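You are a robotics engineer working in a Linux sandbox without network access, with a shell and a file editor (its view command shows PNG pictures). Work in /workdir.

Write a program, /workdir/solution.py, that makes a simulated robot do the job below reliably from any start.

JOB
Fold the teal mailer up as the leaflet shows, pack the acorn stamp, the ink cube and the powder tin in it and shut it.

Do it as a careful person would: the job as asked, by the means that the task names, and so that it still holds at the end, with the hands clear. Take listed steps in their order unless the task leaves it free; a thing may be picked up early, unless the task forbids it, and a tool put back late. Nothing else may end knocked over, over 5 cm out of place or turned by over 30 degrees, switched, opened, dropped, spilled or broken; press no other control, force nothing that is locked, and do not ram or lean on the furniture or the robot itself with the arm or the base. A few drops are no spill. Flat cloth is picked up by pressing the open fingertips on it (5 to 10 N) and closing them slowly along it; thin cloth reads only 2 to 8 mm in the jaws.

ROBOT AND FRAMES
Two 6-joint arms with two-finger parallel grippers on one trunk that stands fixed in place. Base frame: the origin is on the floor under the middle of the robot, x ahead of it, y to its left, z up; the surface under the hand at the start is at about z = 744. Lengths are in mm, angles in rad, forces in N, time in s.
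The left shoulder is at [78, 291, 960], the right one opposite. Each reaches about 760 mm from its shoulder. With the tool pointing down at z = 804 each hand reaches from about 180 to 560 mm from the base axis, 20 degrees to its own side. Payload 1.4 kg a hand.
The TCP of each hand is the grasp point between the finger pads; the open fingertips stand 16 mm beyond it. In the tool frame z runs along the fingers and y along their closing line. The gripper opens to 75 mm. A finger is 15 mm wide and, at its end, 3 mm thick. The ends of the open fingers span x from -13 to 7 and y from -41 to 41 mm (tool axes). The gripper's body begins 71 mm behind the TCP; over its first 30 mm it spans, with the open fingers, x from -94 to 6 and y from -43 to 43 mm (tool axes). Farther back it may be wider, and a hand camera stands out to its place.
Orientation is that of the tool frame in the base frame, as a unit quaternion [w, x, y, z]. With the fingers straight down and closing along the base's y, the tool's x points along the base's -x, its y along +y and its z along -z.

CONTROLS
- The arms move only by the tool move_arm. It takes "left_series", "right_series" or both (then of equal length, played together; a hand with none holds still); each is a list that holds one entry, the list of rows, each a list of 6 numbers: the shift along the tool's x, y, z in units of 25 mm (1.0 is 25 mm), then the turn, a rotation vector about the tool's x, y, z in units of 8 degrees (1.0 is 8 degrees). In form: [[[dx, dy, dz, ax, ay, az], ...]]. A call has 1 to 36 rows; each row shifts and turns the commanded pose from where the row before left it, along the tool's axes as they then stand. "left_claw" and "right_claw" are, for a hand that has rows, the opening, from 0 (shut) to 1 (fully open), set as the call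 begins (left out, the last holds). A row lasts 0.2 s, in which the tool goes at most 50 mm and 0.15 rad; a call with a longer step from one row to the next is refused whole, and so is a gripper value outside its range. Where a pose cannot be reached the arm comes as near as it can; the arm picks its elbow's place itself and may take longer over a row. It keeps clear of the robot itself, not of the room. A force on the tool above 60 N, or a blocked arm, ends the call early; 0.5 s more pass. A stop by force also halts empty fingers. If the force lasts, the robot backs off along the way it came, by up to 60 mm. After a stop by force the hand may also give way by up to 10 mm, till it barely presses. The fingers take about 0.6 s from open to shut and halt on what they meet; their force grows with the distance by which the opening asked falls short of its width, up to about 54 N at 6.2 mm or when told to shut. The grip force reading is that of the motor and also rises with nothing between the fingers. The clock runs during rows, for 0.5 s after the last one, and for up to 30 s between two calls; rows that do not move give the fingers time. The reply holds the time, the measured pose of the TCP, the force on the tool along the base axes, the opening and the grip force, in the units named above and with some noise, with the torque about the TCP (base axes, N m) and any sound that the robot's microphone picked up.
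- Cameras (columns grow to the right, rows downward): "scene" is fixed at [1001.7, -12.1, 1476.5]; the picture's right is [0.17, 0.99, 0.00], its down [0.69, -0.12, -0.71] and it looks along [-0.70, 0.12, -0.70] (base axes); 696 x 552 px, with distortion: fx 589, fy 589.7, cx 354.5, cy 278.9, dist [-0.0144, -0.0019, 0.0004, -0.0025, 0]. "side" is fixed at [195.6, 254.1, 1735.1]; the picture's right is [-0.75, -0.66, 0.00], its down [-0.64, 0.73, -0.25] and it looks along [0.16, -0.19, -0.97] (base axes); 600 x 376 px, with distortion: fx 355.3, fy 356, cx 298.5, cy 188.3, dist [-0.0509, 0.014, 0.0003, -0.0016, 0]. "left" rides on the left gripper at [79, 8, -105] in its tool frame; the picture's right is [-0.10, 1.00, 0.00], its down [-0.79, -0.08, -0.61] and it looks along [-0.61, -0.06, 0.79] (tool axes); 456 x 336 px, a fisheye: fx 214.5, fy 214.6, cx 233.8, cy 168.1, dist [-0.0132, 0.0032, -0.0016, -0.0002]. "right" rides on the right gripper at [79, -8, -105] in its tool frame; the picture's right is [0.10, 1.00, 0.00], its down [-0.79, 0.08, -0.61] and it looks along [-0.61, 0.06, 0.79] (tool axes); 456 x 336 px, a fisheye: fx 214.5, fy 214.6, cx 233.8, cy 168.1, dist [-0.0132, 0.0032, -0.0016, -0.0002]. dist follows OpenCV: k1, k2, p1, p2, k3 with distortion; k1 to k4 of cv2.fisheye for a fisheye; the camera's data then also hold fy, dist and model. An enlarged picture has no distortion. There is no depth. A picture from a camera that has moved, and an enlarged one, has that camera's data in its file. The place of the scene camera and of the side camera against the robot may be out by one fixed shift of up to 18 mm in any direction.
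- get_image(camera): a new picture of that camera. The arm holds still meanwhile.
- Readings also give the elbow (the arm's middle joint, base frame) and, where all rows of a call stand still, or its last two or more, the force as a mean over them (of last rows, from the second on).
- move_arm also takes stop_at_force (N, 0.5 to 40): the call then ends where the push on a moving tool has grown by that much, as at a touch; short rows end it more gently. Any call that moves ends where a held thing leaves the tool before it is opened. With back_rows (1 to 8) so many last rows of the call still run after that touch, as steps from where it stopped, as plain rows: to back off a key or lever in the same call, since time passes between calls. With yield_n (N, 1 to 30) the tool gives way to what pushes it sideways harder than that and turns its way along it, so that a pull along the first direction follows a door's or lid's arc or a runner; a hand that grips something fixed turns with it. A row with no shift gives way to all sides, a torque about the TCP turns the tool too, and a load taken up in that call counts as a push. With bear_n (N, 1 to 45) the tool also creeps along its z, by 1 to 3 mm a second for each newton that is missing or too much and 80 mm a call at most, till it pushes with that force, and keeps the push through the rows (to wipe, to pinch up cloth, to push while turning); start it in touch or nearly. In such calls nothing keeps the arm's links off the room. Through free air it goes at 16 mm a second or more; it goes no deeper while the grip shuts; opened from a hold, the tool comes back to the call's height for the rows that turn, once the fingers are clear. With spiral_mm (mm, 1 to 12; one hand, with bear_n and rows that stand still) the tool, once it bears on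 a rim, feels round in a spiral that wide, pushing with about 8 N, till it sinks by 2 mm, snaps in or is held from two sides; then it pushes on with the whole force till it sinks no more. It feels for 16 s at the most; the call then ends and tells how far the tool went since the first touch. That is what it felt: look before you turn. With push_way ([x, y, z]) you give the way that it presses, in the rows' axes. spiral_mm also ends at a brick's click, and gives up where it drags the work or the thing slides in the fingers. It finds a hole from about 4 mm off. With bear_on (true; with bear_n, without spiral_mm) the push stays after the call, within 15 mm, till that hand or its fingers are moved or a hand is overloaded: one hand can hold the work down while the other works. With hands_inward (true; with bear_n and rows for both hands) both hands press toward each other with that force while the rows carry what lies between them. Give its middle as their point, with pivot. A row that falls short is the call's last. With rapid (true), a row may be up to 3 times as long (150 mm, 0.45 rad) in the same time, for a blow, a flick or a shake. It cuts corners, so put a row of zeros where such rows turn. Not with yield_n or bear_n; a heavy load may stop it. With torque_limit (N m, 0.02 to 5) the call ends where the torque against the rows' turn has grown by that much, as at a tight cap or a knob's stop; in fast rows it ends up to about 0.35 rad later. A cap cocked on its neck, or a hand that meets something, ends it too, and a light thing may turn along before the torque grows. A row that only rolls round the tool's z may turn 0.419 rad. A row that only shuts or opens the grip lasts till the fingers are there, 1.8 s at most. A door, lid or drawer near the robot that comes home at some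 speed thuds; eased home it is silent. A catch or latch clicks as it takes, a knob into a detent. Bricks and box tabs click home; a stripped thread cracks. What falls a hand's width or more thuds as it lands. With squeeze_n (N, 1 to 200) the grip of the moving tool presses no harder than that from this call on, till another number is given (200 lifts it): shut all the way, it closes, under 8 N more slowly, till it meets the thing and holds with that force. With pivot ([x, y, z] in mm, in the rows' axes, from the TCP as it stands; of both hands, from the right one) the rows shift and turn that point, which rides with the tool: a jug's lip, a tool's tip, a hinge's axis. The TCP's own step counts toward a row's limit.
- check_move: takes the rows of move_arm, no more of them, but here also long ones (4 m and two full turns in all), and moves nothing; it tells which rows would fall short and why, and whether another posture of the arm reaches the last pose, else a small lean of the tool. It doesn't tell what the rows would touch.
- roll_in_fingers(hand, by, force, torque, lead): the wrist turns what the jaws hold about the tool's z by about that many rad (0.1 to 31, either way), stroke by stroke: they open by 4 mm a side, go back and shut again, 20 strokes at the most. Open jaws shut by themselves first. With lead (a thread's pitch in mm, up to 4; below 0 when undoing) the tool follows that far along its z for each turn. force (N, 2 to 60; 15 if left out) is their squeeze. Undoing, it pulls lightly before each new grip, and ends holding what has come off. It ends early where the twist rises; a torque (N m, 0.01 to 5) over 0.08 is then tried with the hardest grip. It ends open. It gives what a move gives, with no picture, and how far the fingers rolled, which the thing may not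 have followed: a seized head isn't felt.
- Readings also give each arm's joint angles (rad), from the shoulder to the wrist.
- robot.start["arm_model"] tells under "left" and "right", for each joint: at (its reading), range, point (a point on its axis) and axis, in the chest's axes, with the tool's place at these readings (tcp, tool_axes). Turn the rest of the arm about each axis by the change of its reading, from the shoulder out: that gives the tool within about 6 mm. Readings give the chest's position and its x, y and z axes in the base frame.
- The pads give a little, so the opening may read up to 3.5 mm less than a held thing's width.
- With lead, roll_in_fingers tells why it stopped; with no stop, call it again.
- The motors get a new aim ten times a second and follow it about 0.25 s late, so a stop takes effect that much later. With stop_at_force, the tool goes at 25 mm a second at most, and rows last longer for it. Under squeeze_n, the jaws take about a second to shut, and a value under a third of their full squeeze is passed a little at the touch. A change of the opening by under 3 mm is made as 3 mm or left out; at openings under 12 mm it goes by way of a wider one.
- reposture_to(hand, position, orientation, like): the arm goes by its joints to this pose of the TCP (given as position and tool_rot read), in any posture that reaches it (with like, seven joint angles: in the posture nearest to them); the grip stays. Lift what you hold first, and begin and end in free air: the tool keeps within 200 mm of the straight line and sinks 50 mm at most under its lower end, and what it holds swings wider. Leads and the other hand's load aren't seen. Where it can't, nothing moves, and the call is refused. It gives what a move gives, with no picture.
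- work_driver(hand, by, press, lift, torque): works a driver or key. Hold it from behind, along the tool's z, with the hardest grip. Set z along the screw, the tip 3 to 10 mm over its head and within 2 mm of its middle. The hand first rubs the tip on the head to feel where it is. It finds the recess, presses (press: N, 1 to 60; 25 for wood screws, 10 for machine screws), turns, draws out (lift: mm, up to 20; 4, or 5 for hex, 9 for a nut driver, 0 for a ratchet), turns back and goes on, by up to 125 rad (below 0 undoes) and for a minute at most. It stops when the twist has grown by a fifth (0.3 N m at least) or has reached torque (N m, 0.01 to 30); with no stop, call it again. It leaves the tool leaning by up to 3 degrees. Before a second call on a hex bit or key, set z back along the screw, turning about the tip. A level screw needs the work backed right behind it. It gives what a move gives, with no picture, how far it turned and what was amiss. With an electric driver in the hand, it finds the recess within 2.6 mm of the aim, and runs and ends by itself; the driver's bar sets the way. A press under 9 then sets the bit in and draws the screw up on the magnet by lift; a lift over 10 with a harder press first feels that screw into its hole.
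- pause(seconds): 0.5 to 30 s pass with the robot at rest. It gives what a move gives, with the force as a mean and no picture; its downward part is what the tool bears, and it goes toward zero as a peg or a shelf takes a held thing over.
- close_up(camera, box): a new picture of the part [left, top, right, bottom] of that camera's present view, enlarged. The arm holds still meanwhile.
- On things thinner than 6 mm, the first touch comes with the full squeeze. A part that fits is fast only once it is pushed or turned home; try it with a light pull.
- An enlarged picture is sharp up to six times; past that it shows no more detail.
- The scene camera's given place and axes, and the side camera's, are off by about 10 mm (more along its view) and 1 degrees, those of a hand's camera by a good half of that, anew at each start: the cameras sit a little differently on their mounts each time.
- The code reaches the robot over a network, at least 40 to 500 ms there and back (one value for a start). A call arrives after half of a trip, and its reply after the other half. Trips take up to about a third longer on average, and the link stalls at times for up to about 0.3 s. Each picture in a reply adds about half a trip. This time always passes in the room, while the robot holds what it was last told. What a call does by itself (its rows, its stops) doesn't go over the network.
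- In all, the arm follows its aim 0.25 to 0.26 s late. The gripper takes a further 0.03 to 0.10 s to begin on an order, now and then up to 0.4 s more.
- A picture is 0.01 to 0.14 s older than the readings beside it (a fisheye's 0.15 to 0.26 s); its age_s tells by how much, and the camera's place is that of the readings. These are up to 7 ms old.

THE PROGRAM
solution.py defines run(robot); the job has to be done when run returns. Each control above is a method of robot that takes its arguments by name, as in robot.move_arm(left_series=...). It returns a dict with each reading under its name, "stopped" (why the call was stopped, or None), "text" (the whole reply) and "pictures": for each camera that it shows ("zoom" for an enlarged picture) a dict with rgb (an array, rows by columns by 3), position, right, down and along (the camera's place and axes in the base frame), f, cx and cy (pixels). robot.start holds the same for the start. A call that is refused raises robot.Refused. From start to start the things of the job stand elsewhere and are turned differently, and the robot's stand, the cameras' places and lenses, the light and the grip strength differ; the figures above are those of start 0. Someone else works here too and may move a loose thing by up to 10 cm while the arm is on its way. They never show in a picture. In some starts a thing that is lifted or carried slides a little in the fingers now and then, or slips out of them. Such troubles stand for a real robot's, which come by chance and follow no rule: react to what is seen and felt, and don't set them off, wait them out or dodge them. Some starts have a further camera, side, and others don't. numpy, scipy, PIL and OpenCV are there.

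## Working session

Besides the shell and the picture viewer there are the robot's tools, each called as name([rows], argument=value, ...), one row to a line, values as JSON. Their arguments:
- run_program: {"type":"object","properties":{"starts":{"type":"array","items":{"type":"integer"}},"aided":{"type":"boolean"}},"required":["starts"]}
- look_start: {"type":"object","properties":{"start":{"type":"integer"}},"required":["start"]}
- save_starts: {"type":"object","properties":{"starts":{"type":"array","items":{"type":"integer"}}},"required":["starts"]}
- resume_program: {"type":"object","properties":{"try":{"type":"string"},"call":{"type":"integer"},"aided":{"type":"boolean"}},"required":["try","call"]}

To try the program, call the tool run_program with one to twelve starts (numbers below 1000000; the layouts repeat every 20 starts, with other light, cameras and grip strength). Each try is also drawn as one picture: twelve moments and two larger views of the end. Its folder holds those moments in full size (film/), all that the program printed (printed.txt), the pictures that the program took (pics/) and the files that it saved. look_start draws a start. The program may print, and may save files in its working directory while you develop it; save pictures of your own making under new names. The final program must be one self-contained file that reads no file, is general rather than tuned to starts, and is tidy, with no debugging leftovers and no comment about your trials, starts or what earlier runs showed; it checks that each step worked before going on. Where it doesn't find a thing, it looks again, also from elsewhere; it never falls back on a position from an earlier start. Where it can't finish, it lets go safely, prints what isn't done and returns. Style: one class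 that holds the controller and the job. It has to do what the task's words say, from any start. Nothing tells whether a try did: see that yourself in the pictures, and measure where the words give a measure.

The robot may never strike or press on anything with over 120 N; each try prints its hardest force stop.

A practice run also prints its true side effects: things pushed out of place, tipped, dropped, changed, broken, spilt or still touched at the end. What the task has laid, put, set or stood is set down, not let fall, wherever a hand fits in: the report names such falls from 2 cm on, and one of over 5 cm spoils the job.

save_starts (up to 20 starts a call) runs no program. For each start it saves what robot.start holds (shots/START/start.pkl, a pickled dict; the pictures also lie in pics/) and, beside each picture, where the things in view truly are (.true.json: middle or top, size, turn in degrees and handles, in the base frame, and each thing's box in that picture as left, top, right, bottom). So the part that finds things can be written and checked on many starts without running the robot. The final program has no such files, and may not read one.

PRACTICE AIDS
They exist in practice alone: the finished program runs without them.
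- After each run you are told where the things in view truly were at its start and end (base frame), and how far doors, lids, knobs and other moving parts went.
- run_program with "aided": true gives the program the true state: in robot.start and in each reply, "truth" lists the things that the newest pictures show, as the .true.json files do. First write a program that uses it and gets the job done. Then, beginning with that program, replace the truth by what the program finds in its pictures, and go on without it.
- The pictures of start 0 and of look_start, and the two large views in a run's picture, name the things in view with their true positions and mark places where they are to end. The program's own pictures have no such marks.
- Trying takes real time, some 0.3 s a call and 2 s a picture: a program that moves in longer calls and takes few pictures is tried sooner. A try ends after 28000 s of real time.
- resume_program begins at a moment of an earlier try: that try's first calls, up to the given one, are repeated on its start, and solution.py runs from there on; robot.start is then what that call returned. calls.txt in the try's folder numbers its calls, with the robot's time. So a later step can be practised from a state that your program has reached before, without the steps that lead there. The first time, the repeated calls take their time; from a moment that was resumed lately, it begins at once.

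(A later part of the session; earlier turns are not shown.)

resume_program(try="100_start192", call=227, aided=true)

```text
start 192: the program ran to its end; ended at 491 s after 24 calls; force stops 0; side effects: so mailer is still touched; picture: runs/102_start192/film.png
truly, at the start (base frame, mm): teal mailer middle [387.0, 248.0, 747.0], turned -73.0 degrees; acorn stamp middle [585.0, -158.0, 764.0], turned -137.0 degrees; teal mailer inside top [391.0, 249.0, 748.0], turned -73.0 degrees; ink cube middle [540.0, -105.0, 763.0], turned -151.0 degrees; powder tin middle [504.0, -46.0, 763.0], turned -133.0 degrees; teal mailer front wall middle [308.0, 224.0, 747.0], turned to 0.0 degrees (shut 90.0, open 0.0); teal mailer right front ear middle [343.0, 113.0, 747.0], turned to -0.0 degrees (shut 90.0, open 0.0); teal mailer left front ear middle [275.0, 335.0, 747.0], turned to -0.0 degrees (shut 90.0, open 0.0); teal mailer right outer wall middle [423.0, 128.0, 747.0], turned to -0.0 degrees (shut 90.0, open 0.0); teal mailer back wall middle [466.0, 272.0, 747.0], turned to -0.0 degrees (shut 90.0, open 0.0); teal mailer left outer wall middle [350.0, 367.0, 747.0], turned to -0.0 degrees (shut 90.0, open 0.0); teal mailer right wall top middle [433.0, 97.0, 747.0], turned to 0.0 degrees (shut 90.0, open 0.0); teal mailer left wall top middle [341.0, 398.0, 747.0], turned to 0.0 degrees (shut 90.0, open 0.0); teal mailer right back ear middle [499.0, 161.0, 747.0], turned to 0.0 degrees (shut 90.0, open 0.0); teal mailer left back ear middle [431.0, 383.0, 747.0], turned to 0.0 degrees (shut 90.0, open 0.0); teal mailer right inner wall middle [442.0, 67.0, 747.0], turned to 0.0 degrees (shut 90.0, open 0.0)
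truly, at the end (base frame, mm): teal mailer middle [402.0, 189.0, 747.0], turned -84.0 degrees; acorn stamp middle [585.0, -158.0, 764.0], turned -137.0 degrees; teal mailer inside top [406.0, 189.0, 748.0], turned -84.0 degrees; ink cube middle [541.0, -106.0, 763.0], turned -151.0 degrees; powder tin middle [504.0, -47.0, 763.0], turned -133.0 degrees; teal mailer front wall middle [350.0, 183.0, 776.0], turned to 91.6 degrees (shut 90.0, open 0.0); teal mailer right front ear middle [383.0, 93.0, 774.0], turned to 88.7 degrees (shut 90.0, open 0.0); teal mailer back wall middle [458.0, 195.0, 776.0], turned to 85.4 degrees (shut 90.0, open 0.0); teal mailer right back ear middle [445.0, 99.0, 776.0], turned to 87.2 degrees (shut 90.0, open 0.0); teal mailer left inner wall middle [387.0, 336.0, 812.0], turned to 2.6 degrees (shut 90.0, open 0.0); teal mailer right outer wall middle [416.0, 64.0, 747.0], turned to 0.2 degrees (shut 90.0, open 0.0); teal mailer left wall top middle [387.0, 334.0, 780.0], turned to 53.4 degrees (shut 90.0, open 0.0); teal mailer left front ear middle [363.0, 278.0, 774.0], turned to 87.7 degrees (shut 90.0, open 0.0); teal mailer left lid wing middle [474.0, 303.0, 852.0], turned to -1.4 degrees (shut 90.0, open 0.0); teal mailer left outer wall middle [389.0, 309.0, 762.0], turned to 30.6 degrees (shut 90.0, open 0.0); teal mailer right wall top middle [419.0, 32.0, 747.0], turned to 0.0 degrees (shut 90.0, open 0.0)
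truly, parts that move: teal mailer front wall turns from 90 (shut) to 0 (open) degrees: 0 at the start, 0 to 161.1 on the way, 91.6 at the end; teal mailer right front ear turns from 90 (shut) to 0 (open) degrees: -0 at the start, -77.5 to 170.3 on the way, 88.7 at the end; teal mailer left front ear turns from 90 (shut) to 0 (open) degrees: -0 at the start, -77.5 to 169.2 on the way, 87.7 at the end; teal mailer right outer wall turns from 90 (shut) to 0 (open) degrees: -0 at the start, -0 to 1.4 on the way, 0.2 at the end; teal mailer back wall turns from 90 (shut) to 0 (open) degrees: -0 at the start, -0 to 161.6 on the way, 85.4 at the end; teal mailer left outer wall turns from 90 (shut) to 0 (open) degrees: -0 at the start, -0 to 41.9 on the way, 30.6 at the end; teal mailer right wall top turns from 90 (shut) to 0 (open) degrees: 0 at the start, 0 to 0 on the way, 0 at the end; teal mailer left wall top turns from 90 (shut) to 0 (open) degrees: 0 at the start, 0 to 103.4 on the way, 53.4 at the end
      n 251 L -141 -25 115 F 0 3 0 R 48 -13 -14 F 7 -2 45 [0.13, 0.01, 0.03] [0.909, 1.093, 0.0, 1.126, 0.464, 1.292, -0.71] 
 1130#251 L -141 -25 115 e 2 4 1 F 0 3 0 g37 |
```

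```bash
cd /workdir; cut -c1-200 runs/102_start192/out.txt
```

```text
resume (0, 1, '/workdir/runs/100_start192/ck_227_443.9.pkl')
[0.912, 1.152, 1.152, 0.638, 1.318, -0.699] [354.1 102.6 704.1] [395.2, 169.1, 751.4]
      n 228 L -229 -3 90 F 1 -4 0 R 35 -9 -13 F 0 2 36 [0.12, -0.05, 0.03] [0.911, 1.101, 0.0, 1.126, 0.4, 1.267, -0.717] 
 1105#228 L -229 -3 90 e 1 3 0 F 1 -4 0 g0 GIVE 0 7 | 
      n 229 L -217 -3 61 F 2 -2 1 R 35 -9 -13 F 1 1 36 [0.24, -0.05, 0.04] [0.911, 1.101, 0.0, 1.126, 0.4, 1.267, -0.717] 
 887#229 L -217 -3 61 e 1 3 2 F 2 -2 1 g22 | 
      n 230 L -227 -3 26 F 1 0 1 R 35 -9 -13 F 1 1 36 [0.2, -0.02, 0.06] [0.911, 1.101, 0.0, 1.126, 0.4, 1.267, -0.717] 
 888#230 L -227 -3 26 e 2 3 2 F 1 0 1 g22 | 
 889 look42 L 0.90  d -1 -1 0 0 tip -1 1 0 f=84(92) lfe=83(88) lbe=86(90) rbe=92(87)
      n 232 L -227 -3 7 F 0 0 1 R 34 -8 -13 F 1 1 35 [0.21, -0.01, 0.04] [0.911, 1.101, 0.0, 1.126, 0.4, 1.267, -0.717] 
 890#232 L -227 -3 7 e 2 3 0 F 0 0 1 g22 | 
      n 233 L -213 -4 -2 F -8 2 0 R 34 -8 -13 F 0 1 38 [0.13, -0.04, 0.04] [0.911, 1.101, 0.0, 1.126, 0.4, 1.267, -0.717] 
 892#233 L -213 -4 -2 e 5 2 -1 F -8 2 0 g23 | 
      n 234 L -186 -3 50 F -5 3 1 R 34 -8 -13 F 0 1 36 [0.16, -0.04, 0.03] [0.911, 1.101, 0.0, 1.126, 0.4, 1.267, -0.717] lwt=41 liw=18
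 894#234 L -186 -3 50 e 4 3 -2 F -5 3 1 g22 | 
      n 235 L -194 1 66 F 1 0 -2 R 34 -8 -13 F 1 0 35 [0.23, -0.06, 0.07] [0.911, 1.101, 0.0, 1.126, 0.4, 1.267, -0.717] lwt=16 liw=4
 896#235 L -194 1 66 e 0 3 2 F 1 0 -2 g22 | 
      n 236 L -225 -6 14 F 0 -3 0 R 34 -8 -13 F 1 1 37 [0.22, -0.08, 0.06] [0.911, 1.101, 0.0, 1.126, 0.4, 1.267, -0.717] 
 1117#236 L -225 -6 14 e 0 0 1 F 0 -3 0 g45 | 
      n 237 L -177 -3 36 F -2 1 0 R 34 -8 -13 F 0 1 36 [0.16, -0.05, 0.0] [0.911, 1.101, 0.0, 1.126, 0.4, 1.267, -0.717] low=7 lwt=37 liw=14
 1118#237 L -177 -3 36 e -1 3 0 F -2 1 0 g45 | 
      n 238 L -172 -6 40 F 0 2 1 R 34 -8 -13 F 1 0 36 [0.21, -0.07, 0.04] [0.911, 1.101, 0.0, 1.126, 0.4, 1.264, -0.717] lwt=40 liw=17
 869#238 L -172 -6 40 e -1 2 -1 F 0 2 1 g2 | 
      n 239 L -152 -7 73 F 0 -2 2 R 31 -9 -13 F 0 0 32 [0.3, -0.08, 0.12] [0.913, 1.101, 0.0, 1.127, 0.391, 1.257, -0.714] low=40 lwt=29 liw=11 X=402 Y=204 yaw=-83
 1123#239 L -152 -7 73 e 0 1 0 F 0 -2 2 g2 | 
      n 240 L -152 -6 72 F 1 -1 0 R 31 -9 -13 F 1 0 36 [0.22, -0.02, 0.03] [0.913, 1.101, 0.0, 1.127, 0.391, 1.257, -0.714] lwt=19 liw=6
 1124#240 L -152 -6 72 e -1 2 -1 F 1 -1 0 g34 | 
      n 241 L -140 -8 38 F 0 0 1 R 31 -8 -13 F 0 -1 35 [0.13, -0.04, 0.0] [0.913, 1.101, 0.0, 1.127, 0.391, 1.257, -0.714] low=38
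 1125#241 L -140 -8 38 e 0 0 0 F 0 0 1 g34 | 
      n 242 L -140 -8 38 F 2 -2 0 R 31 -8 -13 F 0 0 35 [0.25, -0.03, 0.05] [0.913, 1.101, 0.0, 1.127, 0.391, 1.257, -0.714] low=42 lwt=9 liw=0
 1126#242 L -140 -8 38 e 0 0 0 F 2 -2 0 g2 | 
      n 243 L -144 -9 33 F -5 4 6 R 31 -9 -13 F 0 1 36 [0.23, -0.02, 0.05] [0.913, 1.101, 0.0, 1.127, 0.391, 1.255, -0.714] low=36 lwt=25
      n 244 L -148 -9 26 F -4 1 8 R 31 -9 -13 F 0 0 34 [0.19, -0.03, 0.01] [0.913, 1.101, 0.0, 1.127, 0.391, 1.255, -0.714] low=28 lwt=43
      n 245 L -153 -10 16 F -7 0 9 R 31 -9 -13 F -1 0 36 [0.2, 0.04, 0.02] [0.913, 1.101, 0.0, 1.127, 0.391, 1.255, -0.714] low=16 lwt=71 liw=-2
      n 246 L -143 -5 12 F -23 7 17 R 42 -11 -13 F 6 -2 42 [0.2, -0.05, 0.0] [0.909, 1.096, 0.0, 1.126, 0.435, 1.276, -0.712] low=12 liw=6 llw=-3 Y=195
      n 247 L -139 -2 9 F 0 0 8 R 49 -12 -14 F 8 -1 45 [0.12, -0.03, 0.04] [0.908, 1.091, 0.0, 1.126, 0.468, 1.297, -0.71] bw=88 low=7 lwt=98 liw=0 X=404 Y=187 yaw=-85
      n 248 L -140 -2 8 F -1 -1 9 R 49 -12 -14 F 7 -2 45 [0.11, -0.05, 0.03] [0.908, 1.091, 0.0, 1.126, 0.468, 1.297, -0.71] bw=85 lwt=103 liw=2
 1127#248 L -140 -2 8 e 14 6 -1 F -1 -1 9 g2 | 
      n 249 L -136 -5 34 F 3 7 -2 R 48 -13 -14 F 6 -2 42 [0.1, -0.03, 0.02] [0.909, 1.091, 0.0, 1.126, 0.466, 1.29, -0.71] low=32 lwt=56 llw=-1 X=402 Y=189
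 1128#249 L -136 -5 34 e 7 3 0 F 3 7 -2 g2 | 
      n 250 L -141 -6 34 F 0 0 0 R 48 -13 -14 F 6 -2 44 [0.07, -0.04, -0.01] [0.909, 1.093, 0.0, 1.126, 0.466, 1.292, -0.712] lwt=53
 1129#250 L -141 -6 34 e 2 2 0 F 0 0 0 g37 | 
      n 251 L -141 -25 115 F 0 3 0 R 48 -13 -14 F 7 -2 45 [0.13, 0.01, 0.03] [0.909, 1.093, 0.0, 1.126, 0.464, 1.292, -0.71] 
 1130#251 L -141 -25 115 e 2 4 1 F 0 3 0 g37 | 
```

```bash
cd /workdir; sed -n 76,268p dev/sol.py
```

```text
def cross(v):
    return np.array([[0, -v[2], v[1]], [v[2], 0, -v[0]], [-v[1], v[0], 0]])


def carry(offset):
    """Matrix that carries a small shift and turn over to a point at this offset."""
    matrix = np.eye(6)
    matrix[:3, 3:] = -cross(offset)
    return matrix


def facing(along, camera):
    """Tool axes with the fingers along one direction and the camera on the side of another."""
    z = unit(along)
    y = unit(cross(z) @ camera)
    return np.column_stack([cross(y) @ z, y, z])


def leaning(to_x, to_y, camera):
    """Tool axes with the fingers pointing down and by so many degrees toward x and y."""
    return facing(vec(sin(to_x) / cos(to_x), sin(to_y) / cos(to_y), -1), camera)


def pad(axes, way, claw):
    """The end of the finger that comes last when the open gripper goes this way."""
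    return TIP - 37.5 * claw * np.sign(axes[:, 1] @ way) * Y


def swung(way, angle):
    """For a panel whose hinge lies this way from its edge: the way to the hinge, and onward, at this angle."""
    return way * cos(angle) - Z * sin(angle), way * sin(angle) + Z * cos(angle)


def blank():
    """The mailer's panels as they lie flat, parents first, outlines anticlockwise."""
    def whole(half):
        return half + [(-x, y) for x, y in half[::-1]]

    panels = {
        'floor': Panel(None, 54 * Y, -X, whole([(95.7, -54), (95.7, 54)])),
        'front': Panel('floor', -54 * Y, -X,
                       whole([(4, -101), (9, -105), (11, -111.5), (92.4, -111.5), (92.4, -54)])),
        'back': Panel(None, 54 * Y, X, whole([(92.4, 54), (92.4, 112)])),
        'lid': Panel('back', 112 * Y, X, whole([(84.4, 112), (84.4, 217)])),
        'tuck': Panel('lid', 217 * Y, X, whole([(80.5, 217), (80.5, 248), (77.6, 259), (69.5, 267), (58.5, 270)])),
    }
    ear = [(92.4, 57.7), (143, 60), (143, 94), (118, 108), (92.4, 110)]
    for hand, k in SIDE.items():
        for name, parent, outline in (
                ('wing', 'lid', [(84.4, 114), (100, 119), (120, 136), (134, 160), (134, 194), (84.4, 210)]),
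                ('front ear', 'front', [(x, -y) for x, y in ear[::-1]]),
                ('back ear', 'back', ear),
                ('outer', 'floor', [(95.7, -55.5), (154, -55.5), (154, 55.5), (95.7, 55.5)]),
                ('top', hand + ' outer', [(154, -51), (160.6, -51), (160.6, 51), (154, 51)]),
                ('inner', hand + ' top', [(160.6, -51), (218, -48.5), (218, 48.5), (160.6, 51)])):
            panels[f'{hand} {name}'] = Panel(parent, k * outline[0][0] * X, -k * Y,
                                             [(k * x, y) for x, y in outline][::k])
    return panels


def rims():
    """Points along all panel edges: their panel's number, their place and the way out."""
    rows = []
    for number, panel in enumerate(PANELS.values()):
        corners = np.array(panel.outline, float)
        for start, edge in zip(corners, np.roll(corners, -1, 0) - corners):
            count, along = max(1, round(np.linalg.norm(edge) / 5)), unit(edge)
            rows += [(number, *(start + edge * (i + .5) / count), 0, along[1], -along[0], 0) for i in range(count)]
    rows = np.array(rows)
    return rows[:, 0].astype(int), rows[:, 1:4], rows[:, 4:]


PANELS = blank()
NUMBER = {name: i for i, name in enumerate(PANELS)}
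RIM_PANEL, RIM, RIM_OUT = rims()


def project(camera, points):
    """Pixels at which a camera sees points of the base frame."""
    points = points - camera['position']
    x, y, z = (points @ camera[axis] for axis in ('right', 'down', 'along'))
    d = camera.get('dist', np.zeros(5))
    if camera.get('model') == 'fisheye':
        r = np.hypot(x, y) + 1e-9
        t = np.minimum(np.arctan2(r, z), 1.7)
        scale = t * np.polyval([d[3], d[2], d[1], d[0], 1], t * t) / r
    else:
        z = np.maximum(z, 1)
        scale = np.polyval([d[1], d[0], 1], np.minimum((x * x + y * y) / (z * z), 1.5)) / z
    return np.stack([camera['f'] * x * scale + camera['cx'],
                     camera.get('fy', camera['f']) * y * scale + camera['cy']], -1)


def shifted(camera, motion):
    """The camera after a shift and a turn about its own place."""
    turn = rot(motion[3:6])
    return dict(camera, position=camera['position'] + motion[:3],
                **{axis: turn @ camera[axis] for axis in ('right', 'down', 'along')})


def sample(image, pixels):
    """Values of an image at a table of pixels; NaN outside it."""
    return cv2.remap(image, pixels.astype('f4'), None, cv2.INTER_LINEAR, borderValue=(np.nan,) * 3)


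def distance(mask):
    """How many pixels each pixel lies from the mask."""
    return cv2.distanceTransform((~mask).astype('u1'), cv2.DIST_L2, 5).clip(0, 1e4)


def grid(xs, ys, z):
    return np.stack(np.broadcast_arrays(xs[:, None], ys[None], float(z)), -1)


class Trouble(Exception):
    """A step didn't work."""


class Job:
    def __init__(self, robot):
        self.robot = robot
        self.readings = robot.start
        self.arms = {}
        for hand in HANDS:
            model, chest = robot.start['arm_model'][hand], robot.start['chest position']
            arm = {key: np.array(model[key], float)[JOINTS] for key in ('at', 'range', 'point', 'axis')}
            arm.update(point=arm['point'] + chest, axis=unit(arm['axis']), tcp=np.add(model['tcp'], chest),
                       axes=rot(rotvec(np.transpose(model['tool_axes']))))
            arm['range'] += [.03, -.03]
            arm['range'][2, 0] = .6
            self.arms[hand] = arm
        self.estimate = np.r_[np.zeros(36), 380, 170, 742, -np.pi / 2]
        spread = np.r_[np.radians([1, 1, 2, 3, 3, 3]), [3] * 3, [.015] * 3, [6] * 3, [.015] * 3]
        self.doubt = np.diag(np.r_[spread, spread, 30, 30, 12, .1] ** 2)
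        self.folds, self.play = np.zeros(len(PANELS)), np.zeros(len(PANELS))
        self.mount = {hand: np.zeros(6) for hand in HANDS}
        self.table_hue = {}
        self.labels = np.full((1200, 1200), 255, 'u1')
        for number, panel in enumerate(PANELS.values()):
            cv2.fillPoly(self.labels, [np.round(np.array(panel.outline) * 2 + 600).astype('i4')], number)
        self.command = {hand: self.read_pose(hand) for hand in HANDS}
        self.posture = {hand: self.joints(hand) for hand in HANDS}
        self.wound = dict(self.posture)
        self.aims = {hand: Aim(*self.read_pose(hand), ZERO, ZERO) for hand in HANDS}
        self.claw = {hand: 1. for hand in HANDS}
        self.adrift = set()
        self.clicks, self.margin = 0, 0
        self.room, self.plate = None, 158
        self.things, self.row, self.lengths = {}, list(THINGS), dict.fromkeys(THINGS, 46)

    # ---- Where the arms are

    def joints(self, hand):
        return np.array(self.readings[hand + '_joint angles'])[JOINTS]

    def gap(self, hand):
        return self.readings[hand + '_finger_gap']

    def load(self, hand):
        return np.linalg.norm(self.readings[hand + '_force'])

    def read_pose(self, hand):
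        return (np.array(self.readings[hand + '_position'], float),
                Rotation.from_quat(np.roll(self.readings[hand + '_tool_rot'], -1)).as_matrix())

    def links(self, hand, q):
        """A point on each joint's axis, these axes, the TCP and the tool's axes, as the motors would read them."""
        arm = self.arms[hand]
        turn, shift, points, axes = np.eye(3), ZERO, [], []
        for point, axis, angle in zip(arm['point'], arm['axis'], q - arm['at']):
            points.append(turn @ point + shift)
            axes.append(turn @ axis)
            turn = turn @ rot(axis * angle)
            shift = points[-1] - turn @ point
        return np.array(points), np.array(axes), turn @ arm['tcp'] + shift, turn @ arm['axes']

    def chain(self, hand, q):
        """TCP, tool axes and Jacobian at these joint angles."""
        points, axes, tcp, tool = self.links(hand, q)
        return tcp, tool, np.hstack([np.cross(axes, tcp - points), axes]).T

    def balls(self, hand, q):
        """The middles of an arm's balls, and how each joint moves them."""
        points, axes, tcp, tool = self.links(hand, q)
        frames = {count: (points[count - 1], np.column_stack([x, axes[1], cross(x) @ axes[1]]))
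                  for count, x in ((3, unit(points[3] - points[2])), (4, axes[4]))}
        frames[6] = tcp, tool
        middles = np.vstack([origin + BULK[BULK[:, 0] == count, 1:4] @ turn.T for count, (origin, turn) in frames.items()])
        return middles, np.cross(axes, middles[:, None] - points) * (np.arange(6) < BULK[:, :1])[..., None]

    def error_basis(self, hand, tcp, axes, jacobian):
        """How each of an arm's errors shifts and turns its tool."""
```

```bash
cd /workdir; grep -n '    def ' dev/sol.py | sed -n 28,60p; sed -n '/    def fit(/,/    def calibrate/p' dev/sol.py | head -150
```

```text
438:    def grip(self, hand, claw, **options):
441:    def park(self, *hands):
446:    def picture(self, hand, box=None):
457:    def finger_hull(self, camera, hand, side, sections):
462:    def find_mount(self, hand):
484:    def develop(self, camera):
513:    def panel_frames(self, folds):
522:    def depth(self, frames, eye, points):
532:    def edges(self, camera, folds):
543:    def seek(self, camera, reach, turn):
558:    def silhouette(self, camera, folds):
566:    def settle(self, camera):
568:        def merit(folds):
580:    def fit(self, camera, doubt, start, windows):
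591:        def folds(values):
596:        def pixels(values, flat):
631:    def loosen(self, shift):
635:    def look(self, hand, slid=2, search=False):
659:    def fold(self, name):
662:    def expect(self, angles, play=6):
667:    def inspect(self, hand, slid=4, views=None):
676:    def calibrate(self, hand):
690:    def find_mailer(self):
706:    def chart(self, cameras):
725:    def laid(self, places, points):
730:    def clearance(self, places, outline):
734:    def place(self):
738:    def cramp(self, places):
743:    def best_place(self, outline, wish, spread):
758:    def survey(self):
768:    def haul(self, hand, goal):
778:    def catch_up(self, hand, allowed=ZERO):
788:    def pushes(self, nook, goal):
    def fit(self, camera, doubt, start, windows):
        """Fits the camera's place and the folds that have play to the edges in the picture.

        Gives the camera's motion, its remaining doubt, the folds, their play and the share of the outline found.
        """
        free = np.flatnonzero(self.play)
        prior = np.diag(np.r_[np.zeros(6), self.play[free] ** -2])
        prior[:6, :6] = np.linalg.inv(doubt)
        change = np.r_[np.zeros(6), (start - self.folds)[free]]
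        nudges = np.r_[[.1] * 3, [1e-3] * 3, [.1] * len(free)]

        def folds(values):
            angles = self.folds.copy()
            angles[free] += values[6:]
            return angles

        def pixels(values, flat):
            turns, shifts = (part[RIM_PANEL[keep]] for part in self.panel_frames(folds(values)))
            return project(shifted(camera, values), np.einsum('nij,nj->ni', turns, flat) + shifts)

        for window in windows:
            keep, flat, _, _, outer = self.edges(shifted(camera, change), folds(change))
            here = pixels(change, flat)
            normals = unit(pixels(change, flat + np.cross(Z, RIM_OUT[keep])) - here)[:, ::-1] * [1, -1]
            normals *= np.sign((normals * (pixels(change, flat + RIM_OUT[keep]) - here)).sum(1))[:, None]
            offsets = np.arange(-window - 1, window + 1.1, .25)
            line = here[:, None] + normals[:, None] * offsets[:, None]
            if window > 4:
                profile = 30 * sample(camera['share'], line)
            else:
                profile = sample(camera['teal'], line)
            drop = profile[:, :-8] - profile[:, 8:]
            in_view = np.isfinite(drop[:, drop.shape[1] // 2])
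            drop = np.nan_to_num(np.where(outer[:, None], drop, abs(drop) * (window <= 4)))
            index = (drop * (1 - .3 * (offsets[4:-4] / window) ** 2 * (window > 4))).argmax(1)
            miss = offsets[4:-4][index]
            found = in_view & (drop.max(1) > (7 if window > 4 else 4.5)) & (abs(miss) < window)
            slope = np.column_stack([((pixels(change + n, flat) - here) * normals).sum(1) / n.sum()
                                     for n in np.diag(nudges)])
            noise, step = max(.5, window / 5), 0 * change
            for softness in (4, 2, 1, 1):
                weight = found * np.where(outer, .12, .04) / (noise ** 2 + ((miss - slope @ step) / softness) ** 2)
                sureness = prior + slope.T @ (weight[:, None] * slope)
                step = np.linalg.solve(sureness, slope.T @ (weight * miss) - prior @ change)
            change = change + step
        good = found & (abs(miss) < 1.6)
        self.debug = (here, in_view, outer, good)
        left_over, play = np.linalg.inv(sureness), 0 * self.play
        play[free] = np.minimum(self.play[free], np.hypot(np.sqrt(left_over.diagonal()[6:]), 3))
        return change[:6], left_over[:6, :6], folds(change), play, good[outer].sum() / (in_view[outer].sum() + 5)

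    def loosen(self, shift):
        """Allows for the mailer having slid by about so much."""
        self.doubt[PLACE, PLACE] += np.diag([shift, shift, 0, shift / 150]) ** 2

    def look(self, hand, slid=2, search=False):
        """Updates the mailer's place, its folds and the arm's errors; says whether the picture fitted."""
        camera, read = self.develop(self.picture(hand)), self.chain(hand, self.joints(hand))
        before, results = (self.estimate, self.doubt), []
        for reach in (0, 35, 120):
            self.estimate, self.doubt = before[0].copy(), before[1].copy()
            self.loosen(slid + reach / 3)
            if reach:
                self.seek(camera, reach, reach / 3)
            lever = np.zeros((6, len(self.estimate)))
            lever[:, PLACE] = -carry(camera['position'] - self.frame()[0])[:, [0, 1, 2, 5]]
            lever[:, ERRORS[hand]] = carry(camera['position'] - read[0]) @ self.error_basis(hand, *read)
            doubt = lever @ self.doubt @ lever.T + np.diag([.7] * 3 + [.004] * 3) ** 2
            windows = (24, 18, 13, 9, 6, 4, 3, 3)[0 if search or reach else 2:]
            motion, left_over, folds, play, share = self.fit(camera, doubt, self.settle(camera), windows)
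            gain = self.doubt @ lever.T @ np.linalg.inv(doubt)
            results.append((share - reach / (5000 if search else 500), self.estimate + gain @ motion,
                            self.doubt - gain @ (doubt - left_over) @ gain.T, folds, play))
            if share > (.75 if search else .5):
                break
        best = max(results, key=lambda result: result[0])
        self.estimate, self.doubt, self.folds, self.play = best[1:] if best[0] > .5 else (*before, self.folds, self.play)
        return best[0] > .5

    def fold(self, name):
        return self.folds[NUMBER[name]]

    def expect(self, angles, play=6):
        """Notes at what angles these folds should now stand, give or take `play`."""
        for name, angle in angles.items():
            self.folds[NUMBER[name]], self.play[NUMBER[name]] = angle, play

    def inspect(self, hand, slid=4, views=None):
        """Looks at the mailer from above, and from elsewhere if that picture doesn't fit."""
        k = SIDE[hand]
        for x, y, z in views or ((130, -20, 150), (170, 20, 170), (110, -50, 200)):
            self.to(hand, leaning(-20 * k, 10, -Y), (k * x, y, z))
            if self.look(hand, slid, search=True):
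                return
        raise Trouble("the mailer doesn't look as it should")

    def calibrate(self, hand):
```

```bash
cd /workdir; sed -n 556,579p dev/sol.py; sed -n 906,1040p dev/sol.py
```

```text
        self.estimate[PLACE] += [*best[1], best[2]]

    def silhouette(self, camera, folds):
        turns, shifts = (part[RIM_PANEL] for part in self.panel_frames(folds))
        pixels = np.round(16 * project(camera, np.einsum('nij,nj->ni', turns, RIM) + shifts)).astype('i4')
        inside = np.zeros(camera['share'].shape, 'u1')
        for number in NUMBER.values():
            cv2.fillPoly(inside, [pixels[RIM_PANEL == number]], 1, shift=4)
        return inside > 0

    def settle(self, camera):
        """The folds, within their play, whose silhouette matches the picture best."""
        def merit(folds):
            stray = np.square((folds - self.folds) / (self.play + 1e-6)).sum()
            return np.nansum(camera['share'][self.silhouette(camera, folds)]) - 40 * stray

        folds, moves = self.folds, np.diag(self.play)[self.play > 2]
        if self.play[NUMBER['back']] and self.play[NUMBER['lid']]:
            moves = [*moves, 4. * np.array([(name == 'back') - 1.3 * (name == 'lid') for name in PANELS])]
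        for span in (3, 1.5, .7):
            for move in moves:
                folds = max((folds + move * part for part in np.linspace(-span, span, 7)), key=merit)
        return folds


    def bear_down(self, hand, aims, height):
        """Presses on from aim to aim, till the fingertip is down at about this height."""
        for aim in aims:
            self.go(hand, aim, step=5)
            if self.tip(hand)[2] - .3 * self.load(hand) < height or self.load(hand) > 42:
                break

    # ---- Front and back walls

    def raise_front(self):
        """Lifts floor and front wall about the back crease, pinches the wall, and lays the floor down again."""
        if self.cramp(self.place()[None]) > 7:
            self.lay_out()
        self.park(LEFT)
        x = -25 if 232 < self.aim((-25, -111, 0), np.eye(3)).point[0] < 300 else 25
        hinge, radius, height, axes = vec(x, 54, 0), 165.5, 31, leaning(12, 10, -X)
        hold_back = partial(self.hold, RIGHT, x + 56, 100, vec(0, -3, -36), leaning(-45, -8, X + .6 * Y))
        follow = partial(self.sweep, LEFT, axes, pad(axes, Y, .7), hinge, Y, claw=.7)

        def wall(floor, slope):
            point = hinge - 108 * swung(Y, floor)[0] - height * swung(Y, slope)[0]
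            return self.aim(point, facing(swung(Y, slope)[0] + .18 * X, -X))

        hold_back()
        for tilt, push in ((2.5, 7), (5, 7), (1, 6), (3.5, 10)):
            self.lever_up(LEFT, hinge + 6 * X, Y, radius, 66, -X, 1, tilt, push, veer=13)
            follow(radius + 16, 66, 55)
            self.expect({'floor': 17}, 9)
            self.expect({'front': 0}, 4)
            self.look(LEFT)
            if self.fold('floor') < 11:
                follow(radius + 16, 55, 30)
                continue
            follow(radius + 14, 55, self.fold('floor') + 3)
            self.to(LEFT, axes, hinge - radius * swung(Y, self.fold('floor') - 2)[0] - (0, 11, 20), tip=pad(axes, Y, .7))
            follow(radius, self.fold('floor'), 70, 24, 2)
            if self.pinch(LEFT, wall(68, 76)):
                break
            follow(radius + 16, 66, 40)
        else:
            self.plate += 7
            raise Trouble("the front edge doesn't come up")
        for again in (False, True):
            if again:
                hold_back()
                self.go(LEFT, *[wall(floor, 70 + floor / 2) for floor in (10, 25, 40, 55, 72)], step=15)
            self.go(LEFT, *[wall(floor, 84) for floor in (60, 50, 38)], step=15)
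            self.unhold(RIGHT, 30)
            self.shift(RIGHT, vec(100, 0, 50), vec(190, -50, 100))
            self.haul(LEFT, self.place() - 14 * self.frame()[1][:, 1])
            self.go(LEFT, wall(28, 88), wall(18, 88), step=15)
            for height in (52, 45, 40, 35, 31):
                self.go(LEFT, wall(0, 88), step=10)
                if self.load(LEFT) > 13:
                    height = self.tip(LEFT)[2] + self.load(LEFT) / 10
                    break
            self.go(LEFT, *[wall(0, slope) for slope in (100, 110, 120, 105, 90)], step=15)
            self.haul(LEFT, self.best_place(RIM.clip((-230, -56, 0), (230, 195, 0)), vec(378, 130, -84), vec(15, 50, 8)))
            self.go(LEFT, wall(0, 78), wall(0, 62), step=15)
            self.expect({'front': 60, 'back': 22, 'lid': 0})
            self.expect({'floor': 0}, 0)
            self.inspect(RIGHT, views=((240, -20, 150), (270, 30, 170)))
            if self.fold('back') + .6 * self.fold('lid') > 14:
                break
        self.grip(LEFT, .5)
        self.shift(LEFT, vec(0, -22, 48), vec(-30, -10, 110), vec(-220, 30, 130))

    def crease_front(self):
        """Bends the front wall flat onto the floor, so that it springs back to upright."""
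        axes, x = leaning(38, 10, -X), -24
        hinge, tip = vec(x, -54, 0), pad(axes, Y, .5)
        to = partial(self.to, LEFT, axes, tip=tip, claw=.5)

        def over(angle, press=0, push=0):
            return self.aim(hinge + 4 * Z - 51 * swung(Y, angle)[0], axes, push * Y - press * Z, tip)

        self.hold(RIGHT, 36, 30, vec(0, -3, -42), leaning(-48, 10, X))
        to((-150, -90, 110))
        for _ in range(3):
            to((x, -105, 75))
            self.look(LEFT, 5)
            start = max(60, self.fold('front'))
            to(*[(x, -76 - 57.5 * cos(start), z) for z in (75, 72, 25)])
            self.sweep(LEFT, axes, tip, hinge, Y, 57.5, start - 10, 115, 11, 4)
            self.go(LEFT, over(122, 2, 3.5), over(132, 3, 3.5), step=6)
            self.expect({'front': 127})
            self.look(LEFT, 6)
            self.bear_down(LEFT, [over(*values, 3.5) for values in np.linspace((138, 6), (168, 36), 10)], 14)
            flat = -26 < self.tip(LEFT)[1] < 6 and self.load(LEFT) > 8
            self.go(LEFT, over(140), over(110), over(80), step=12)
            to((x, -72, 42), (x, -101, 42), (x, -101, 42), (x, -85, 46), step=10)
            to((x, -85, 100))
            if flat:
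                break
            self.expect({'front': 73}, 11)
        else:
            raise Trouble("the front wall doesn't go down")
        to((-170, -50, 110))
        self.expect({'front': 80, 'left front ear': -38, 'right front ear': -38})

    def raise_back(self):
        """Takes the lid by its wing and cranks the back wall over, with the lid kept upright."""
        axes, hinge = leaning(15, 0, X), vec(-100, 54, 0)
        tip = pad(axes, -Y, .8)
        self.to(LEFT, leaning(20, 10, -Y), (-150, 0, 160))
        self.hold(RIGHT, 25, -29, vec(0, 2, -38), leaning(-38, 32, X))
        self.inspect(LEFT, views=((150, 0, 160), (180, 30, 180)))
        start = self.fold('back') - 3
        behind = hinge - 151 * swung(-Y, start)[0] + vec(-7, 17, -18)
        self.to(LEFT, axes, (-107, 110, behind[2] + 65), behind + 60 * Z, behind, tip=tip, claw=.8)
        self.sweep(LEFT, axes, tip, hinge, -Y, 151, start, 80, 20, 2)

        def crank(wall, lid, press=0, push=0):
            inward, onward = swung(-Y, wall)
            return self.aim(hinge - 58 * inward - 25 * swung(-Y, lid)[0], leaning(15, lid - 90, X),
                            push * onward - press * Z, TIP + 43 * vec(-sin(15), 0, cos(15)))

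        if not self.pinch(LEFT, crank(83, 83, 0, 4)):
            raise Trouble("the lid's wing isn't between the fingers")
        self.go(LEFT, crank(100, 98, 0, 4), crank(115, 110, 0, 5), crank(130, 115, 0, 7), step=8)
        self.bear_down(LEFT, [crank(*values, 9) for values in np.linspace((140, 111, 2), (167, 90, 24), 8)], 37)
        self.robot.pause(seconds=2)
        self.go(LEFT, crank(150, 90, 0, 6), crank(130, 85, 0, 4), crank(110, 80, 0, 2), crank(95, 72), crank(79, 64), step=8)
        self.grip(LEFT, .6)
        self.shift(LEFT, vec(-70, 0, 30), vec(-100, -50, 30))
        self.expect({'back': 80, 'lid': -28, 'left back ear': -38, 'right back ear': -38})
        self.unhold(RIGHT, 100)

    def fold_ears(self, hand):
        """Bends the two ears of one side far in, so that they spring back to a right angle."""
        k = SIDE[hand]
        if self.aims[hand].force.any():
            self.unhold(hand)
        self.inspect(hand)
```

```bash
cd /workdir; sed -n 1260,1603p dev/sol.py
```

```text
        for x, y, lean in ((430, -200, -5), (500, -250, 22), (340, -130, -15), (500, -80, 25), (360, -330, -12)):
            self.go(RIGHT, Aim(vec(x, y, self.frame()[0][2] + 150), leaning(lean, 0, -X), TIP, ZERO), claw=1)
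            camera = self.develop(self.picture(RIGHT))
            for name in names:
                thing = self.find_thing(camera, name, (x + 10, y), 260)
                if thing and (name not in found or thing.match > found[name].match):
                    found[name] = thing
            if all(name in found and found[name].match > .6 for name in names):
                break
        self.things.update(found)
        return len(found) == len(names)

    def spot(self, names):
        if not (self.scan(names) or self.scan(names)):
            raise Trouble(f"the {' or the '.join(names)} isn't in view")

    def strain(self, hand, aim):
        """By how many mm and degrees the hand would miss an aim, and how near it would come to the mailer."""
        before = self.posture[hand], self.wound[hand]
        self.posture[hand] = self.arms[hand]['at']
        self.solve(hand, aim)
        q, (self.posture[hand], self.wound[hand]) = self.posture[hand], before
        tcp, axes = self.corrected(hand, *self.chain(hand, q))
        turns, shifts = (part[RIM_PANEL] for part in self.panel_frames(self.folds))
        gaps = np.linalg.norm(np.einsum('nij,nj->ni', turns, RIM) + shifts - self.balls(hand, q)[0][:, None], axis=2)
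        return (np.linalg.norm(tcp + axes @ aim.tip - aim.point) + np.degrees(np.linalg.norm(rotvec(axes @ aim.axes.T)))
                + max(0, (BULK[:, 4:] + 35 - gaps).max()))

    def best_grasp(self, name, lean):
        """How to take a thing across two opposite sides at about this lean: aim, lean, width and length."""
        thing, grasps = self.things[name], []
        outward = thing.foot - self.arms[RIGHT]['point'][0]
        easy = np.degrees(np.arctan2(outward[1], outward[0]))
        ways = easy + vec(0, 35, -35, 70, -70) if thing.angle is None else thing.angle + vec(0, 90, 180, 270)
        for number, way in enumerate(ways):
            ahead, width = compass(way), thing.sides[1 - number % 2]
            tips = thing.foot + np.outer((-1, 1), np.cross(Z, ahead)) * (width / 2 + 12)
            crowding = sum(max(0, 30 - np.linalg.norm(tip - other.foot))
                           for tip in tips for other in self.things.values() if other is not thing)
            for tilt in lean + vec(0, 8, -10, 16, -20) if cos(way - easy) > -.2 else ():
                aim = Aim(thing.foot + 2 * ahead + (7 * sin(tilt) - 1) * Z,
                          facing(ahead * sin(tilt) - Z * cos(tilt), -ahead), TIP, ZERO)
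                cost = self.strain(RIGHT, aim) + crowding + abs(tilt - lean) / 4 - 3 * cos(way - easy)
                grasps.append((cost, aim, tilt, width, thing.sides[number % 2]))
        return min(grasps, key=lambda grasp: grasp[0])[1:]

    def hover(self, name, wish):
        """Looks for a thing from just above where it was, at other leans if the match is poor."""
        found = []
        for lean, height in ((wish, 52), (10, 70), (-10, 90)):
            aim = self.best_grasp(name, lean)[0]
            self.go(RIGHT, aim._replace(point=aim.point + height * Z), claw=1, squeeze_n=200)
            found += filter(None, [self.find_thing(self.develop(self.picture(RIGHT)), name, self.things[name].foot, 150)])
            if found and found[-1].match > .55:
                break
        return max(found, key=lambda thing: thing.match, default=None)

    def pick(self, name, wish):
        """Takes a thing up, once a look from just above shows it where it was thought to be. Gives the lean."""
        for _ in range(10):
            if name not in self.things:
                self.spot([name])
            thought, seen = self.things[name], self.hover(name, wish)
            if seen is None:
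                del self.things[name]
                continue
            self.things[name] = seen
            if np.linalg.norm(seen.foot - thought.foot) > 15:
                continue
            aim, lean, width, self.lengths[name] = self.best_grasp(name, wish)
            self.go(RIGHT, aim._replace(point=aim.point + 40 * Z), claw=min(1, (width + 20) / 75))
            self.go(RIGHT, aim, step=10)
            self.grip(RIGHT, 0, squeeze_n=18)
            if abs(self.gap(RIGHT) - width + 2) > 10:
                self.grip(RIGHT, 1)
            self.shift(RIGHT, 42 * Z, step=15)
            if 12 < self.gap(RIGHT) < 65:
                return lean
        raise Trouble(f"the {name} doesn't stay between the fingers")

    def set_down(self, x, axes):
        """Lowers the held thing till it stands on the box's floor; says whether it stayed in the fingers so long."""
        self.to(RIGHT, axes, (x + 10, 0, 78), step=20)
        if not self.look(RIGHT, search=True):
            self.inspect(RIGHT)
        self.to(RIGHT, axes, (x, 1, 76))
        for z in (20, 12, 5):
            if self.gap(RIGHT) > 12 and self.lag(RIGHT, self.aims[RIGHT])[2] > -6:
                self.to(RIGHT, axes, (x, 1, z), step=12)
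        held = self.gap(RIGHT) > 12
        self.grip(RIGHT, (self.gap(RIGHT) + 7) / 75, squeeze_n=200)
        self.to(RIGHT, axes, (x + 5, 1, 85), step=15)
        self.to(RIGHT, axes, (175, -10, 100))
        return held

    def pack(self, name):
        """Sets a thing down in the box: the cube in the middle, the farther of the others on the left."""
        slot = self.row.index(name)
        for _ in range(5):
            lean = self.pick(name, 31 - 5 * slot)
            left, right = -73 + self.lengths[self.row[0]], 66 - self.lengths[self.row[2]]
            x = ((left - 73) / 2, (left + right) / 2, (right + 66) / 2)[slot] - 5
            axes = leaning(-np.clip(lean, 15, 37 - x / 5), 0, X)
            self.to(RIGHT, axes, (175, -10, 50), (140, 0, 78), step=20)
            if self.gap(RIGHT) < 12:
                self.spot([name])
            elif self.set_down(x, axes) or not self.scan([name]) or self.inside(self.things[name].foot):
                del self.things[name]
                return
        raise Trouble(f'the {name} keeps slipping out')

    def inside(self, point):
        origin, turn = self.frame()
        return (abs((point - origin) @ turn)[:2] < (92, 54)).all()

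    def ready_box(self):
        """Draws the box toward the things, as far as there is room, and finds them."""
        self.unhold(LEFT)
        self.park(LEFT)
        self.inspect(RIGHT)
        goal = self.best_place(RIM.clip((-98, -56, 0), (98, 195, 0)) * (1.5, 1, 1), vec(382, 110, -84), vec(15, 40, 8))
        if np.linalg.norm((goal - self.place()) / (15, 35, 8)) > 1:
            self.take_wall()
            self.haul(RIGHT, goal)
            self.leave_wall()
        if not self.scan(THINGS):
            self.spot((STAMP, TIN))
        near, far = sorted((STAMP, TIN), key=lambda name: np.linalg.norm(self.things[name].foot - self.arms[RIGHT]['point'][0]))
        self.row = [far, CUBE, near]

    # ---- The lid

    def take_wall(self):
        """Pinches the right side wall with the right hand."""
        axes = leaning(0, 28, -Y)
        self.to(RIGHT, axes, (92.4, -45, 100), claw=.5)
        self.look(RIGHT)
        self.to(RIGHT, axes, (92.4, -12, 28), claw=.3)
        self.grip(RIGHT, 0)
        if not 6 < self.gap(RIGHT) < 13:
            raise Trouble("the side wall isn't between the fingers")

    def leave_wall(self):
        self.shift(RIGHT, ZERO, step=12)
        self.grip(RIGHT, .3)
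        self.shift(RIGHT, vec(0, -40, 62), vec(100, -33, 72))

    def on_lid(self, opening, x, up, inward):
        """A point `up` from the lid's hinge and `inward` of its face, with the lid open by so many degrees."""
        down, outward = swung(Y, opening)
        return vec(x, 54, 58) - up * down - inward * outward

    def lid_pinch(self, *force):
        return self.aim(self.on_lid(90, -68, 66, 0), leaning(20, 0, X), vec(*force))

    def lid_clamp(self, opening, claw=0, x=57, inward=0, force=ZERO, up=48):
        axes = facing(swung(Y, opening)[0] * cos(75) - X * sin(75), X)
        return self.aim(self.on_lid(opening, x, up, inward - 37.5 * claw), axes, force)

    def lid_corner(self, opening, lean, x=-25, push=0):
        return self.aim(self.on_lid(opening, x, 105, 0) + 31.5 * vec(0, sin(lean), -cos(lean)),
                        leaning(20, lean, -X), push * swung(Y, opening)[0] - 4 * Z)

    def raise_lid(self):
        """Hooks the lid by its left wing, brings it upright and pinches it."""
        self.inspect(RIGHT)
        self.take_wall()
        self.go(RIGHT, self.aims[RIGHT]._replace(force=-25 * Z), step=8)
        self.inspect(LEFT)
        axes, start = leaning(20, 0, X), 180 - self.fold('back') - self.fold('lid')

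        def hook(opening, x, behind=0, push=0):
            return self.aim(self.on_lid(opening, x, 90, 0) + vec(0, behind, -20), axes,
                            -push * swung(Y, opening)[1], pad(axes, -Y, .8))

        self.to(LEFT, axes, (-200, 20, 130), claw=.8)
        self.go(LEFT, hook(start, -165, 28), hook(start, -102, 28))
        self.go(LEFT, *[hook(opening, -102, 0, 2) for opening in np.linspace(start - 5, 90, 4)], step=10)
        self.go(LEFT, hook(90, -68, 0, 2), step=10)
        if not self.pinch(LEFT, self.lid_pinch(0, -2, 0)):
            raise Trouble("the lid isn't between the fingers")
        self.go(LEFT, self.lid_pinch(0, -2, -22), step=8)
        self.expect({'lid': 0})
        self.leave_wall()

    def fold_right_wing(self):
        """Sweeps the wing round and clamps it flat on the lid; that hand then holds the lid."""
        def sweep(angle, claw, ahead=8, radius=31, push=6):
            return self.lid_clamp(90, claw, 84.4 + radius * cos(angle) - ahead * sin(angle),
                                  radius * sin(angle) + ahead * cos(angle), -push * vec(sin(angle), cos(angle), 0))

        self.go(RIGHT, sweep(0, .8, -20, 100, 0), claw=.8)
        self.look(RIGHT)
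        self.go(RIGHT, sweep(0, .8, -20, 34, 0))
        for angle, claw in ((0, .8), (20, .8), (45, .8), (70, .8), (90, .8), (120, .8), (145, .6)):
            self.move({RIGHT: [sweep(angle, claw)], LEFT: [self.lid_pinch(2 * sin(angle), 3 * cos(angle) - 2.5, -22)]},
                      10, {RIGHT: claw})
        for claw in (.3, 0, 0):
            self.go(RIGHT, self.lid_clamp(90, claw, inward=30 * claw), claw=claw)
        if not 4 < self.gap(RIGHT) < 14:
            raise Trouble("the wing isn't clamped on the lid")
        self.move({RIGHT: [self.lid_clamp(90, force=vec(0, -4, -18))], LEFT: [self.lid_pinch(0, 0, 0)]}, 10)
        self.expect({'right wing': 175})
        self.grip(LEFT, .5)
        self.shift(LEFT, vec(-107, 0, 16))

    def fold_left_wing(self):
        """Pushes the wing in, and lowers the lid till the side wall keeps it there."""
        def push(opening, angle, ahead=5, radius=36):
            down, outward = swung(Y, opening)
            along, onward = -X * cos(angle) - outward * sin(angle), X * sin(angle) - outward * cos(angle)
            return self.aim(self.on_lid(opening, -84.4, 58, 0) + radius * along + ahead * onward,
                            facing(down + X, -X), 6 * onward * (ahead > 0))

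        self.go(LEFT, push(90, 0, -25, 100), claw=0)
        self.look(LEFT)
        self.go(LEFT, push(90, 0, -25))
        self.go(LEFT, *[push(90, angle) for angle in np.linspace(15, 78, 6)], step=10)
        for opening, press in ((75, 14), (62, 10), (50, 8)):
            force = -2 * swung(Y, opening)[1] - press * Z
            self.move({LEFT: [push(opening, 78)], RIGHT: [self.lid_clamp(opening, force=force)]}, 10)
        self.expect({'lid': 38, 'left wing': 85})
        self.shift(LEFT, vec(-54, 15, 15))
        self.to(LEFT, leaning(20, 0, -X), (-140, -5, 130), (-140, -5, 200))

    def bend_flap(self):
        """Bends the tuck flap down with one finger; if that slides along the flap instead, it corrects its push."""
        crease, push = self.on_lid(43, -25, 105, 0), 7

        def bend(angle, behind=3, part=1):
            axes, (back, outward) = leaning(20, np.interp(angle, [10, 95], [-17, 8]), -X), swung(Y, 43 - angle)
            force = vec(0, outward[1] * (push if outward[1] > 0 else 1.5), 6)
            return self.aim(crease - 36 * back + behind * outward, axes, -part * force, pad(axes, Y, 1))

        self.go(RIGHT, self.lid_clamp(43, force=vec(0, -1, -8)), step=8)
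        self.expect({'lid': 46})
        for _ in range(3):
            self.look(LEFT, 5)
            self.go(LEFT, bend(0, 25, 0), claw=1)
            self.go(LEFT, bend(0, 3, 0), *map(bend, (0, 10, 30, 55)), step=10)
            at_crease = self.tip(LEFT)[1] > crease[1] - 22
            if not at_crease:
                self.go(LEFT, bend(75), bend(95), step=10)
                self.expect({'tuck': 80}, 16)
                self.look(LEFT, 5)
                if self.fold('tuck') > 50 and self.load(LEFT) < 18:
                    return
            push += 4 if at_crease or self.load(LEFT) > 18 else -4
            self.shift(LEFT, vec(0, -25, 8), vec(0, -30, 75), step=15)
            self.to(LEFT, leaning(20, 0, -X), (-140, -5, 200))
            self.expect({'tuck': 10}, 15)
        raise Trouble("the tuck flap doesn't bend")

    def hand_over(self):
        """Takes the corner of lid and flap between the left hand's fingers, and undoes the clamp."""
        for claw, lean in ((.8, 15), (.7, 19)):
            self.go(LEFT, self.lid_corner(43, lean), claw=claw, step=8)
        self.move({LEFT: [self.lid_corner(48, 14)], RIGHT: [self.lid_clamp(48)]}, 8, {LEFT: .65})
        self.grip(RIGHT, .3)
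        self.go(RIGHT, self.lid_clamp(48, x=135), step=12)
        self.expect({'right wing': 104, 'lid': 44, 'tuck': 105})

    def square_wing(self):
        """Strokes the right wing's edge outward with one pad, as the clamp leaves it bent too far in.

        If the wing doesn't follow, the left hand lets the flap out of its way and the stroke is made again.
        """
        def stroke(x, inward):
            over_wall = 44.5 + .5 * (inward - 57)
            return self.lid_clamp(max(over_wall, 91 - self.fold('lid')), 1, x, inward, up=77)

        for again in range(3):
            if again:
                self.grip(LEFT, .71)
            self.go(RIGHT, stroke(135, 40), stroke(115, 57), claw=1)
            self.watch_corner(RIGHT)
            self.go(RIGHT, stroke(105, 57), stroke(58, 57), step=12)
            self.go(RIGHT, stroke(58, 43 - 2 * again), step=4)
            self.go(RIGHT, stroke(76, 43 - 2 * again), step=4)
            self.go(RIGHT, stroke(77, 56), step=4)
            self.go(RIGHT, stroke(135, 54), self.lid_clamp(65, x=195), step=20)
            self.expect({'right wing': 105}, 20)
            if self.watch_corner(RIGHT) and self.fold('right wing') < 94:
                break

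    def tuck_in(self):
        """Backs the box with the right hand, pushes the flap under the lid, and lowers it till it is inside."""
        axes, push = leaning(-43, -20, X), 0
        self.to(RIGHT, axes, (160, 100, 90), claw=0)
        self.watch_corner(LEFT)
        self.to(RIGHT, axes, (100, 100, 50), (-25, 85, 35))
        self.go(RIGHT, self.aim((-25, 58, 30), axes, -2 * Y), step=8)
        for opening, lean in ((46, 18), (45, 19), (43, 21), (40, 23), (34, 28), (28, 32), (23, 34)):
            self.watch_corner(LEFT)
            (origin, turn), from_hinge = self.frame(), np.linalg.norm(self.tip(LEFT)[1:] - (54, 58))
            push = np.clip(push + np.clip(.5 * (from_hinge - 84), -2, 3), 0, 9)
            x = (self.aims[LEFT].point - origin) @ turn[:, 0]
            self.go(LEFT, self.lid_corner(opening, lean, x, push), claw=.6, step=8)
            self.expect({'lid': 92 - opening, 'tuck': 110})
        self.watch_corner(LEFT)
        self.go(LEFT, self.lid_corner(23, 34, x), step=8)
        self.to(RIGHT, axes, (-25, 75, 35), (100, 85, 90), (150, 30, 115))

    def watch_corner(self, hand):
        self.play[[NUMBER['lid'], NUMBER['tuck']]] = 6, 12
        return self.look(hand, 8)

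    def lower_lid(self):
        """Takes the lid over with one finger, while the other keeps the box from sliding out from under it."""
        axes = leaning(-58, 30, X)
        tip = pad(axes, -Y, 1)
        self.to(RIGHT, axes, (150, -3, 108), (80, -3, 98), tip=tip, claw=1)
        self.to(RIGHT, axes, (62, 4, 79), tip=tip, step=10)
        self.shift(LEFT, vec(0, -5, 14), step=5, claw=.66)
        self.shift(LEFT, vec(-20, -24, 48), vec(-180, 0, 80))
        self.go(RIGHT, self.aim((62, 2, 66), axes, tip=tip), self.aim((62, 2, 64), axes, -7 * Z, tip), step=6)
        self.to(RIGHT, axes, (62, 2, 68), (80, -3, 100), (140, -5, 130), tip=tip, step=15)

    def shut_lid(self):
        """Gets wings and flap into the box, and holds the lid down till its crease has set and it is seen to stay."""
        if 25 < self.fold('lid') < 66:
            raise Trouble('the lid has sprung half open')
        if self.fold('lid') < 66:
            self.raise_lid()
            self.fold_right_wing()
            self.fold_left_wing()
            self.bend_flap()
            self.hand_over()
            self.square_wing()
            self.tuck_in()
            self.lower_lid()
        axes = leaning(-20, 8, X)
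        for _ in range(3):
            self.to(RIGHT, axes, (0, -40, 110), claw=0)
            self.go(RIGHT, self.aim((0, -42, 64), axes), self.aim((0, -42, 61), axes, -15 * Z), step=6)
            self.robot.pause(seconds=25)
            self.unhold(RIGHT)
            self.expect({'left wing': 90, 'right wing': 95}, 2)
            self.expect({'lid': 75, 'tuck': 80}, 18)
            self.inspect(RIGHT, views=((220, -20, 110), (170, 20, 130), (130, -50, 170)))
            if not 66 < self.fold('lid') < 88.5:
                break
        if self.fold('lid') < 85:
            raise Trouble("the lid doesn't stay shut")
```

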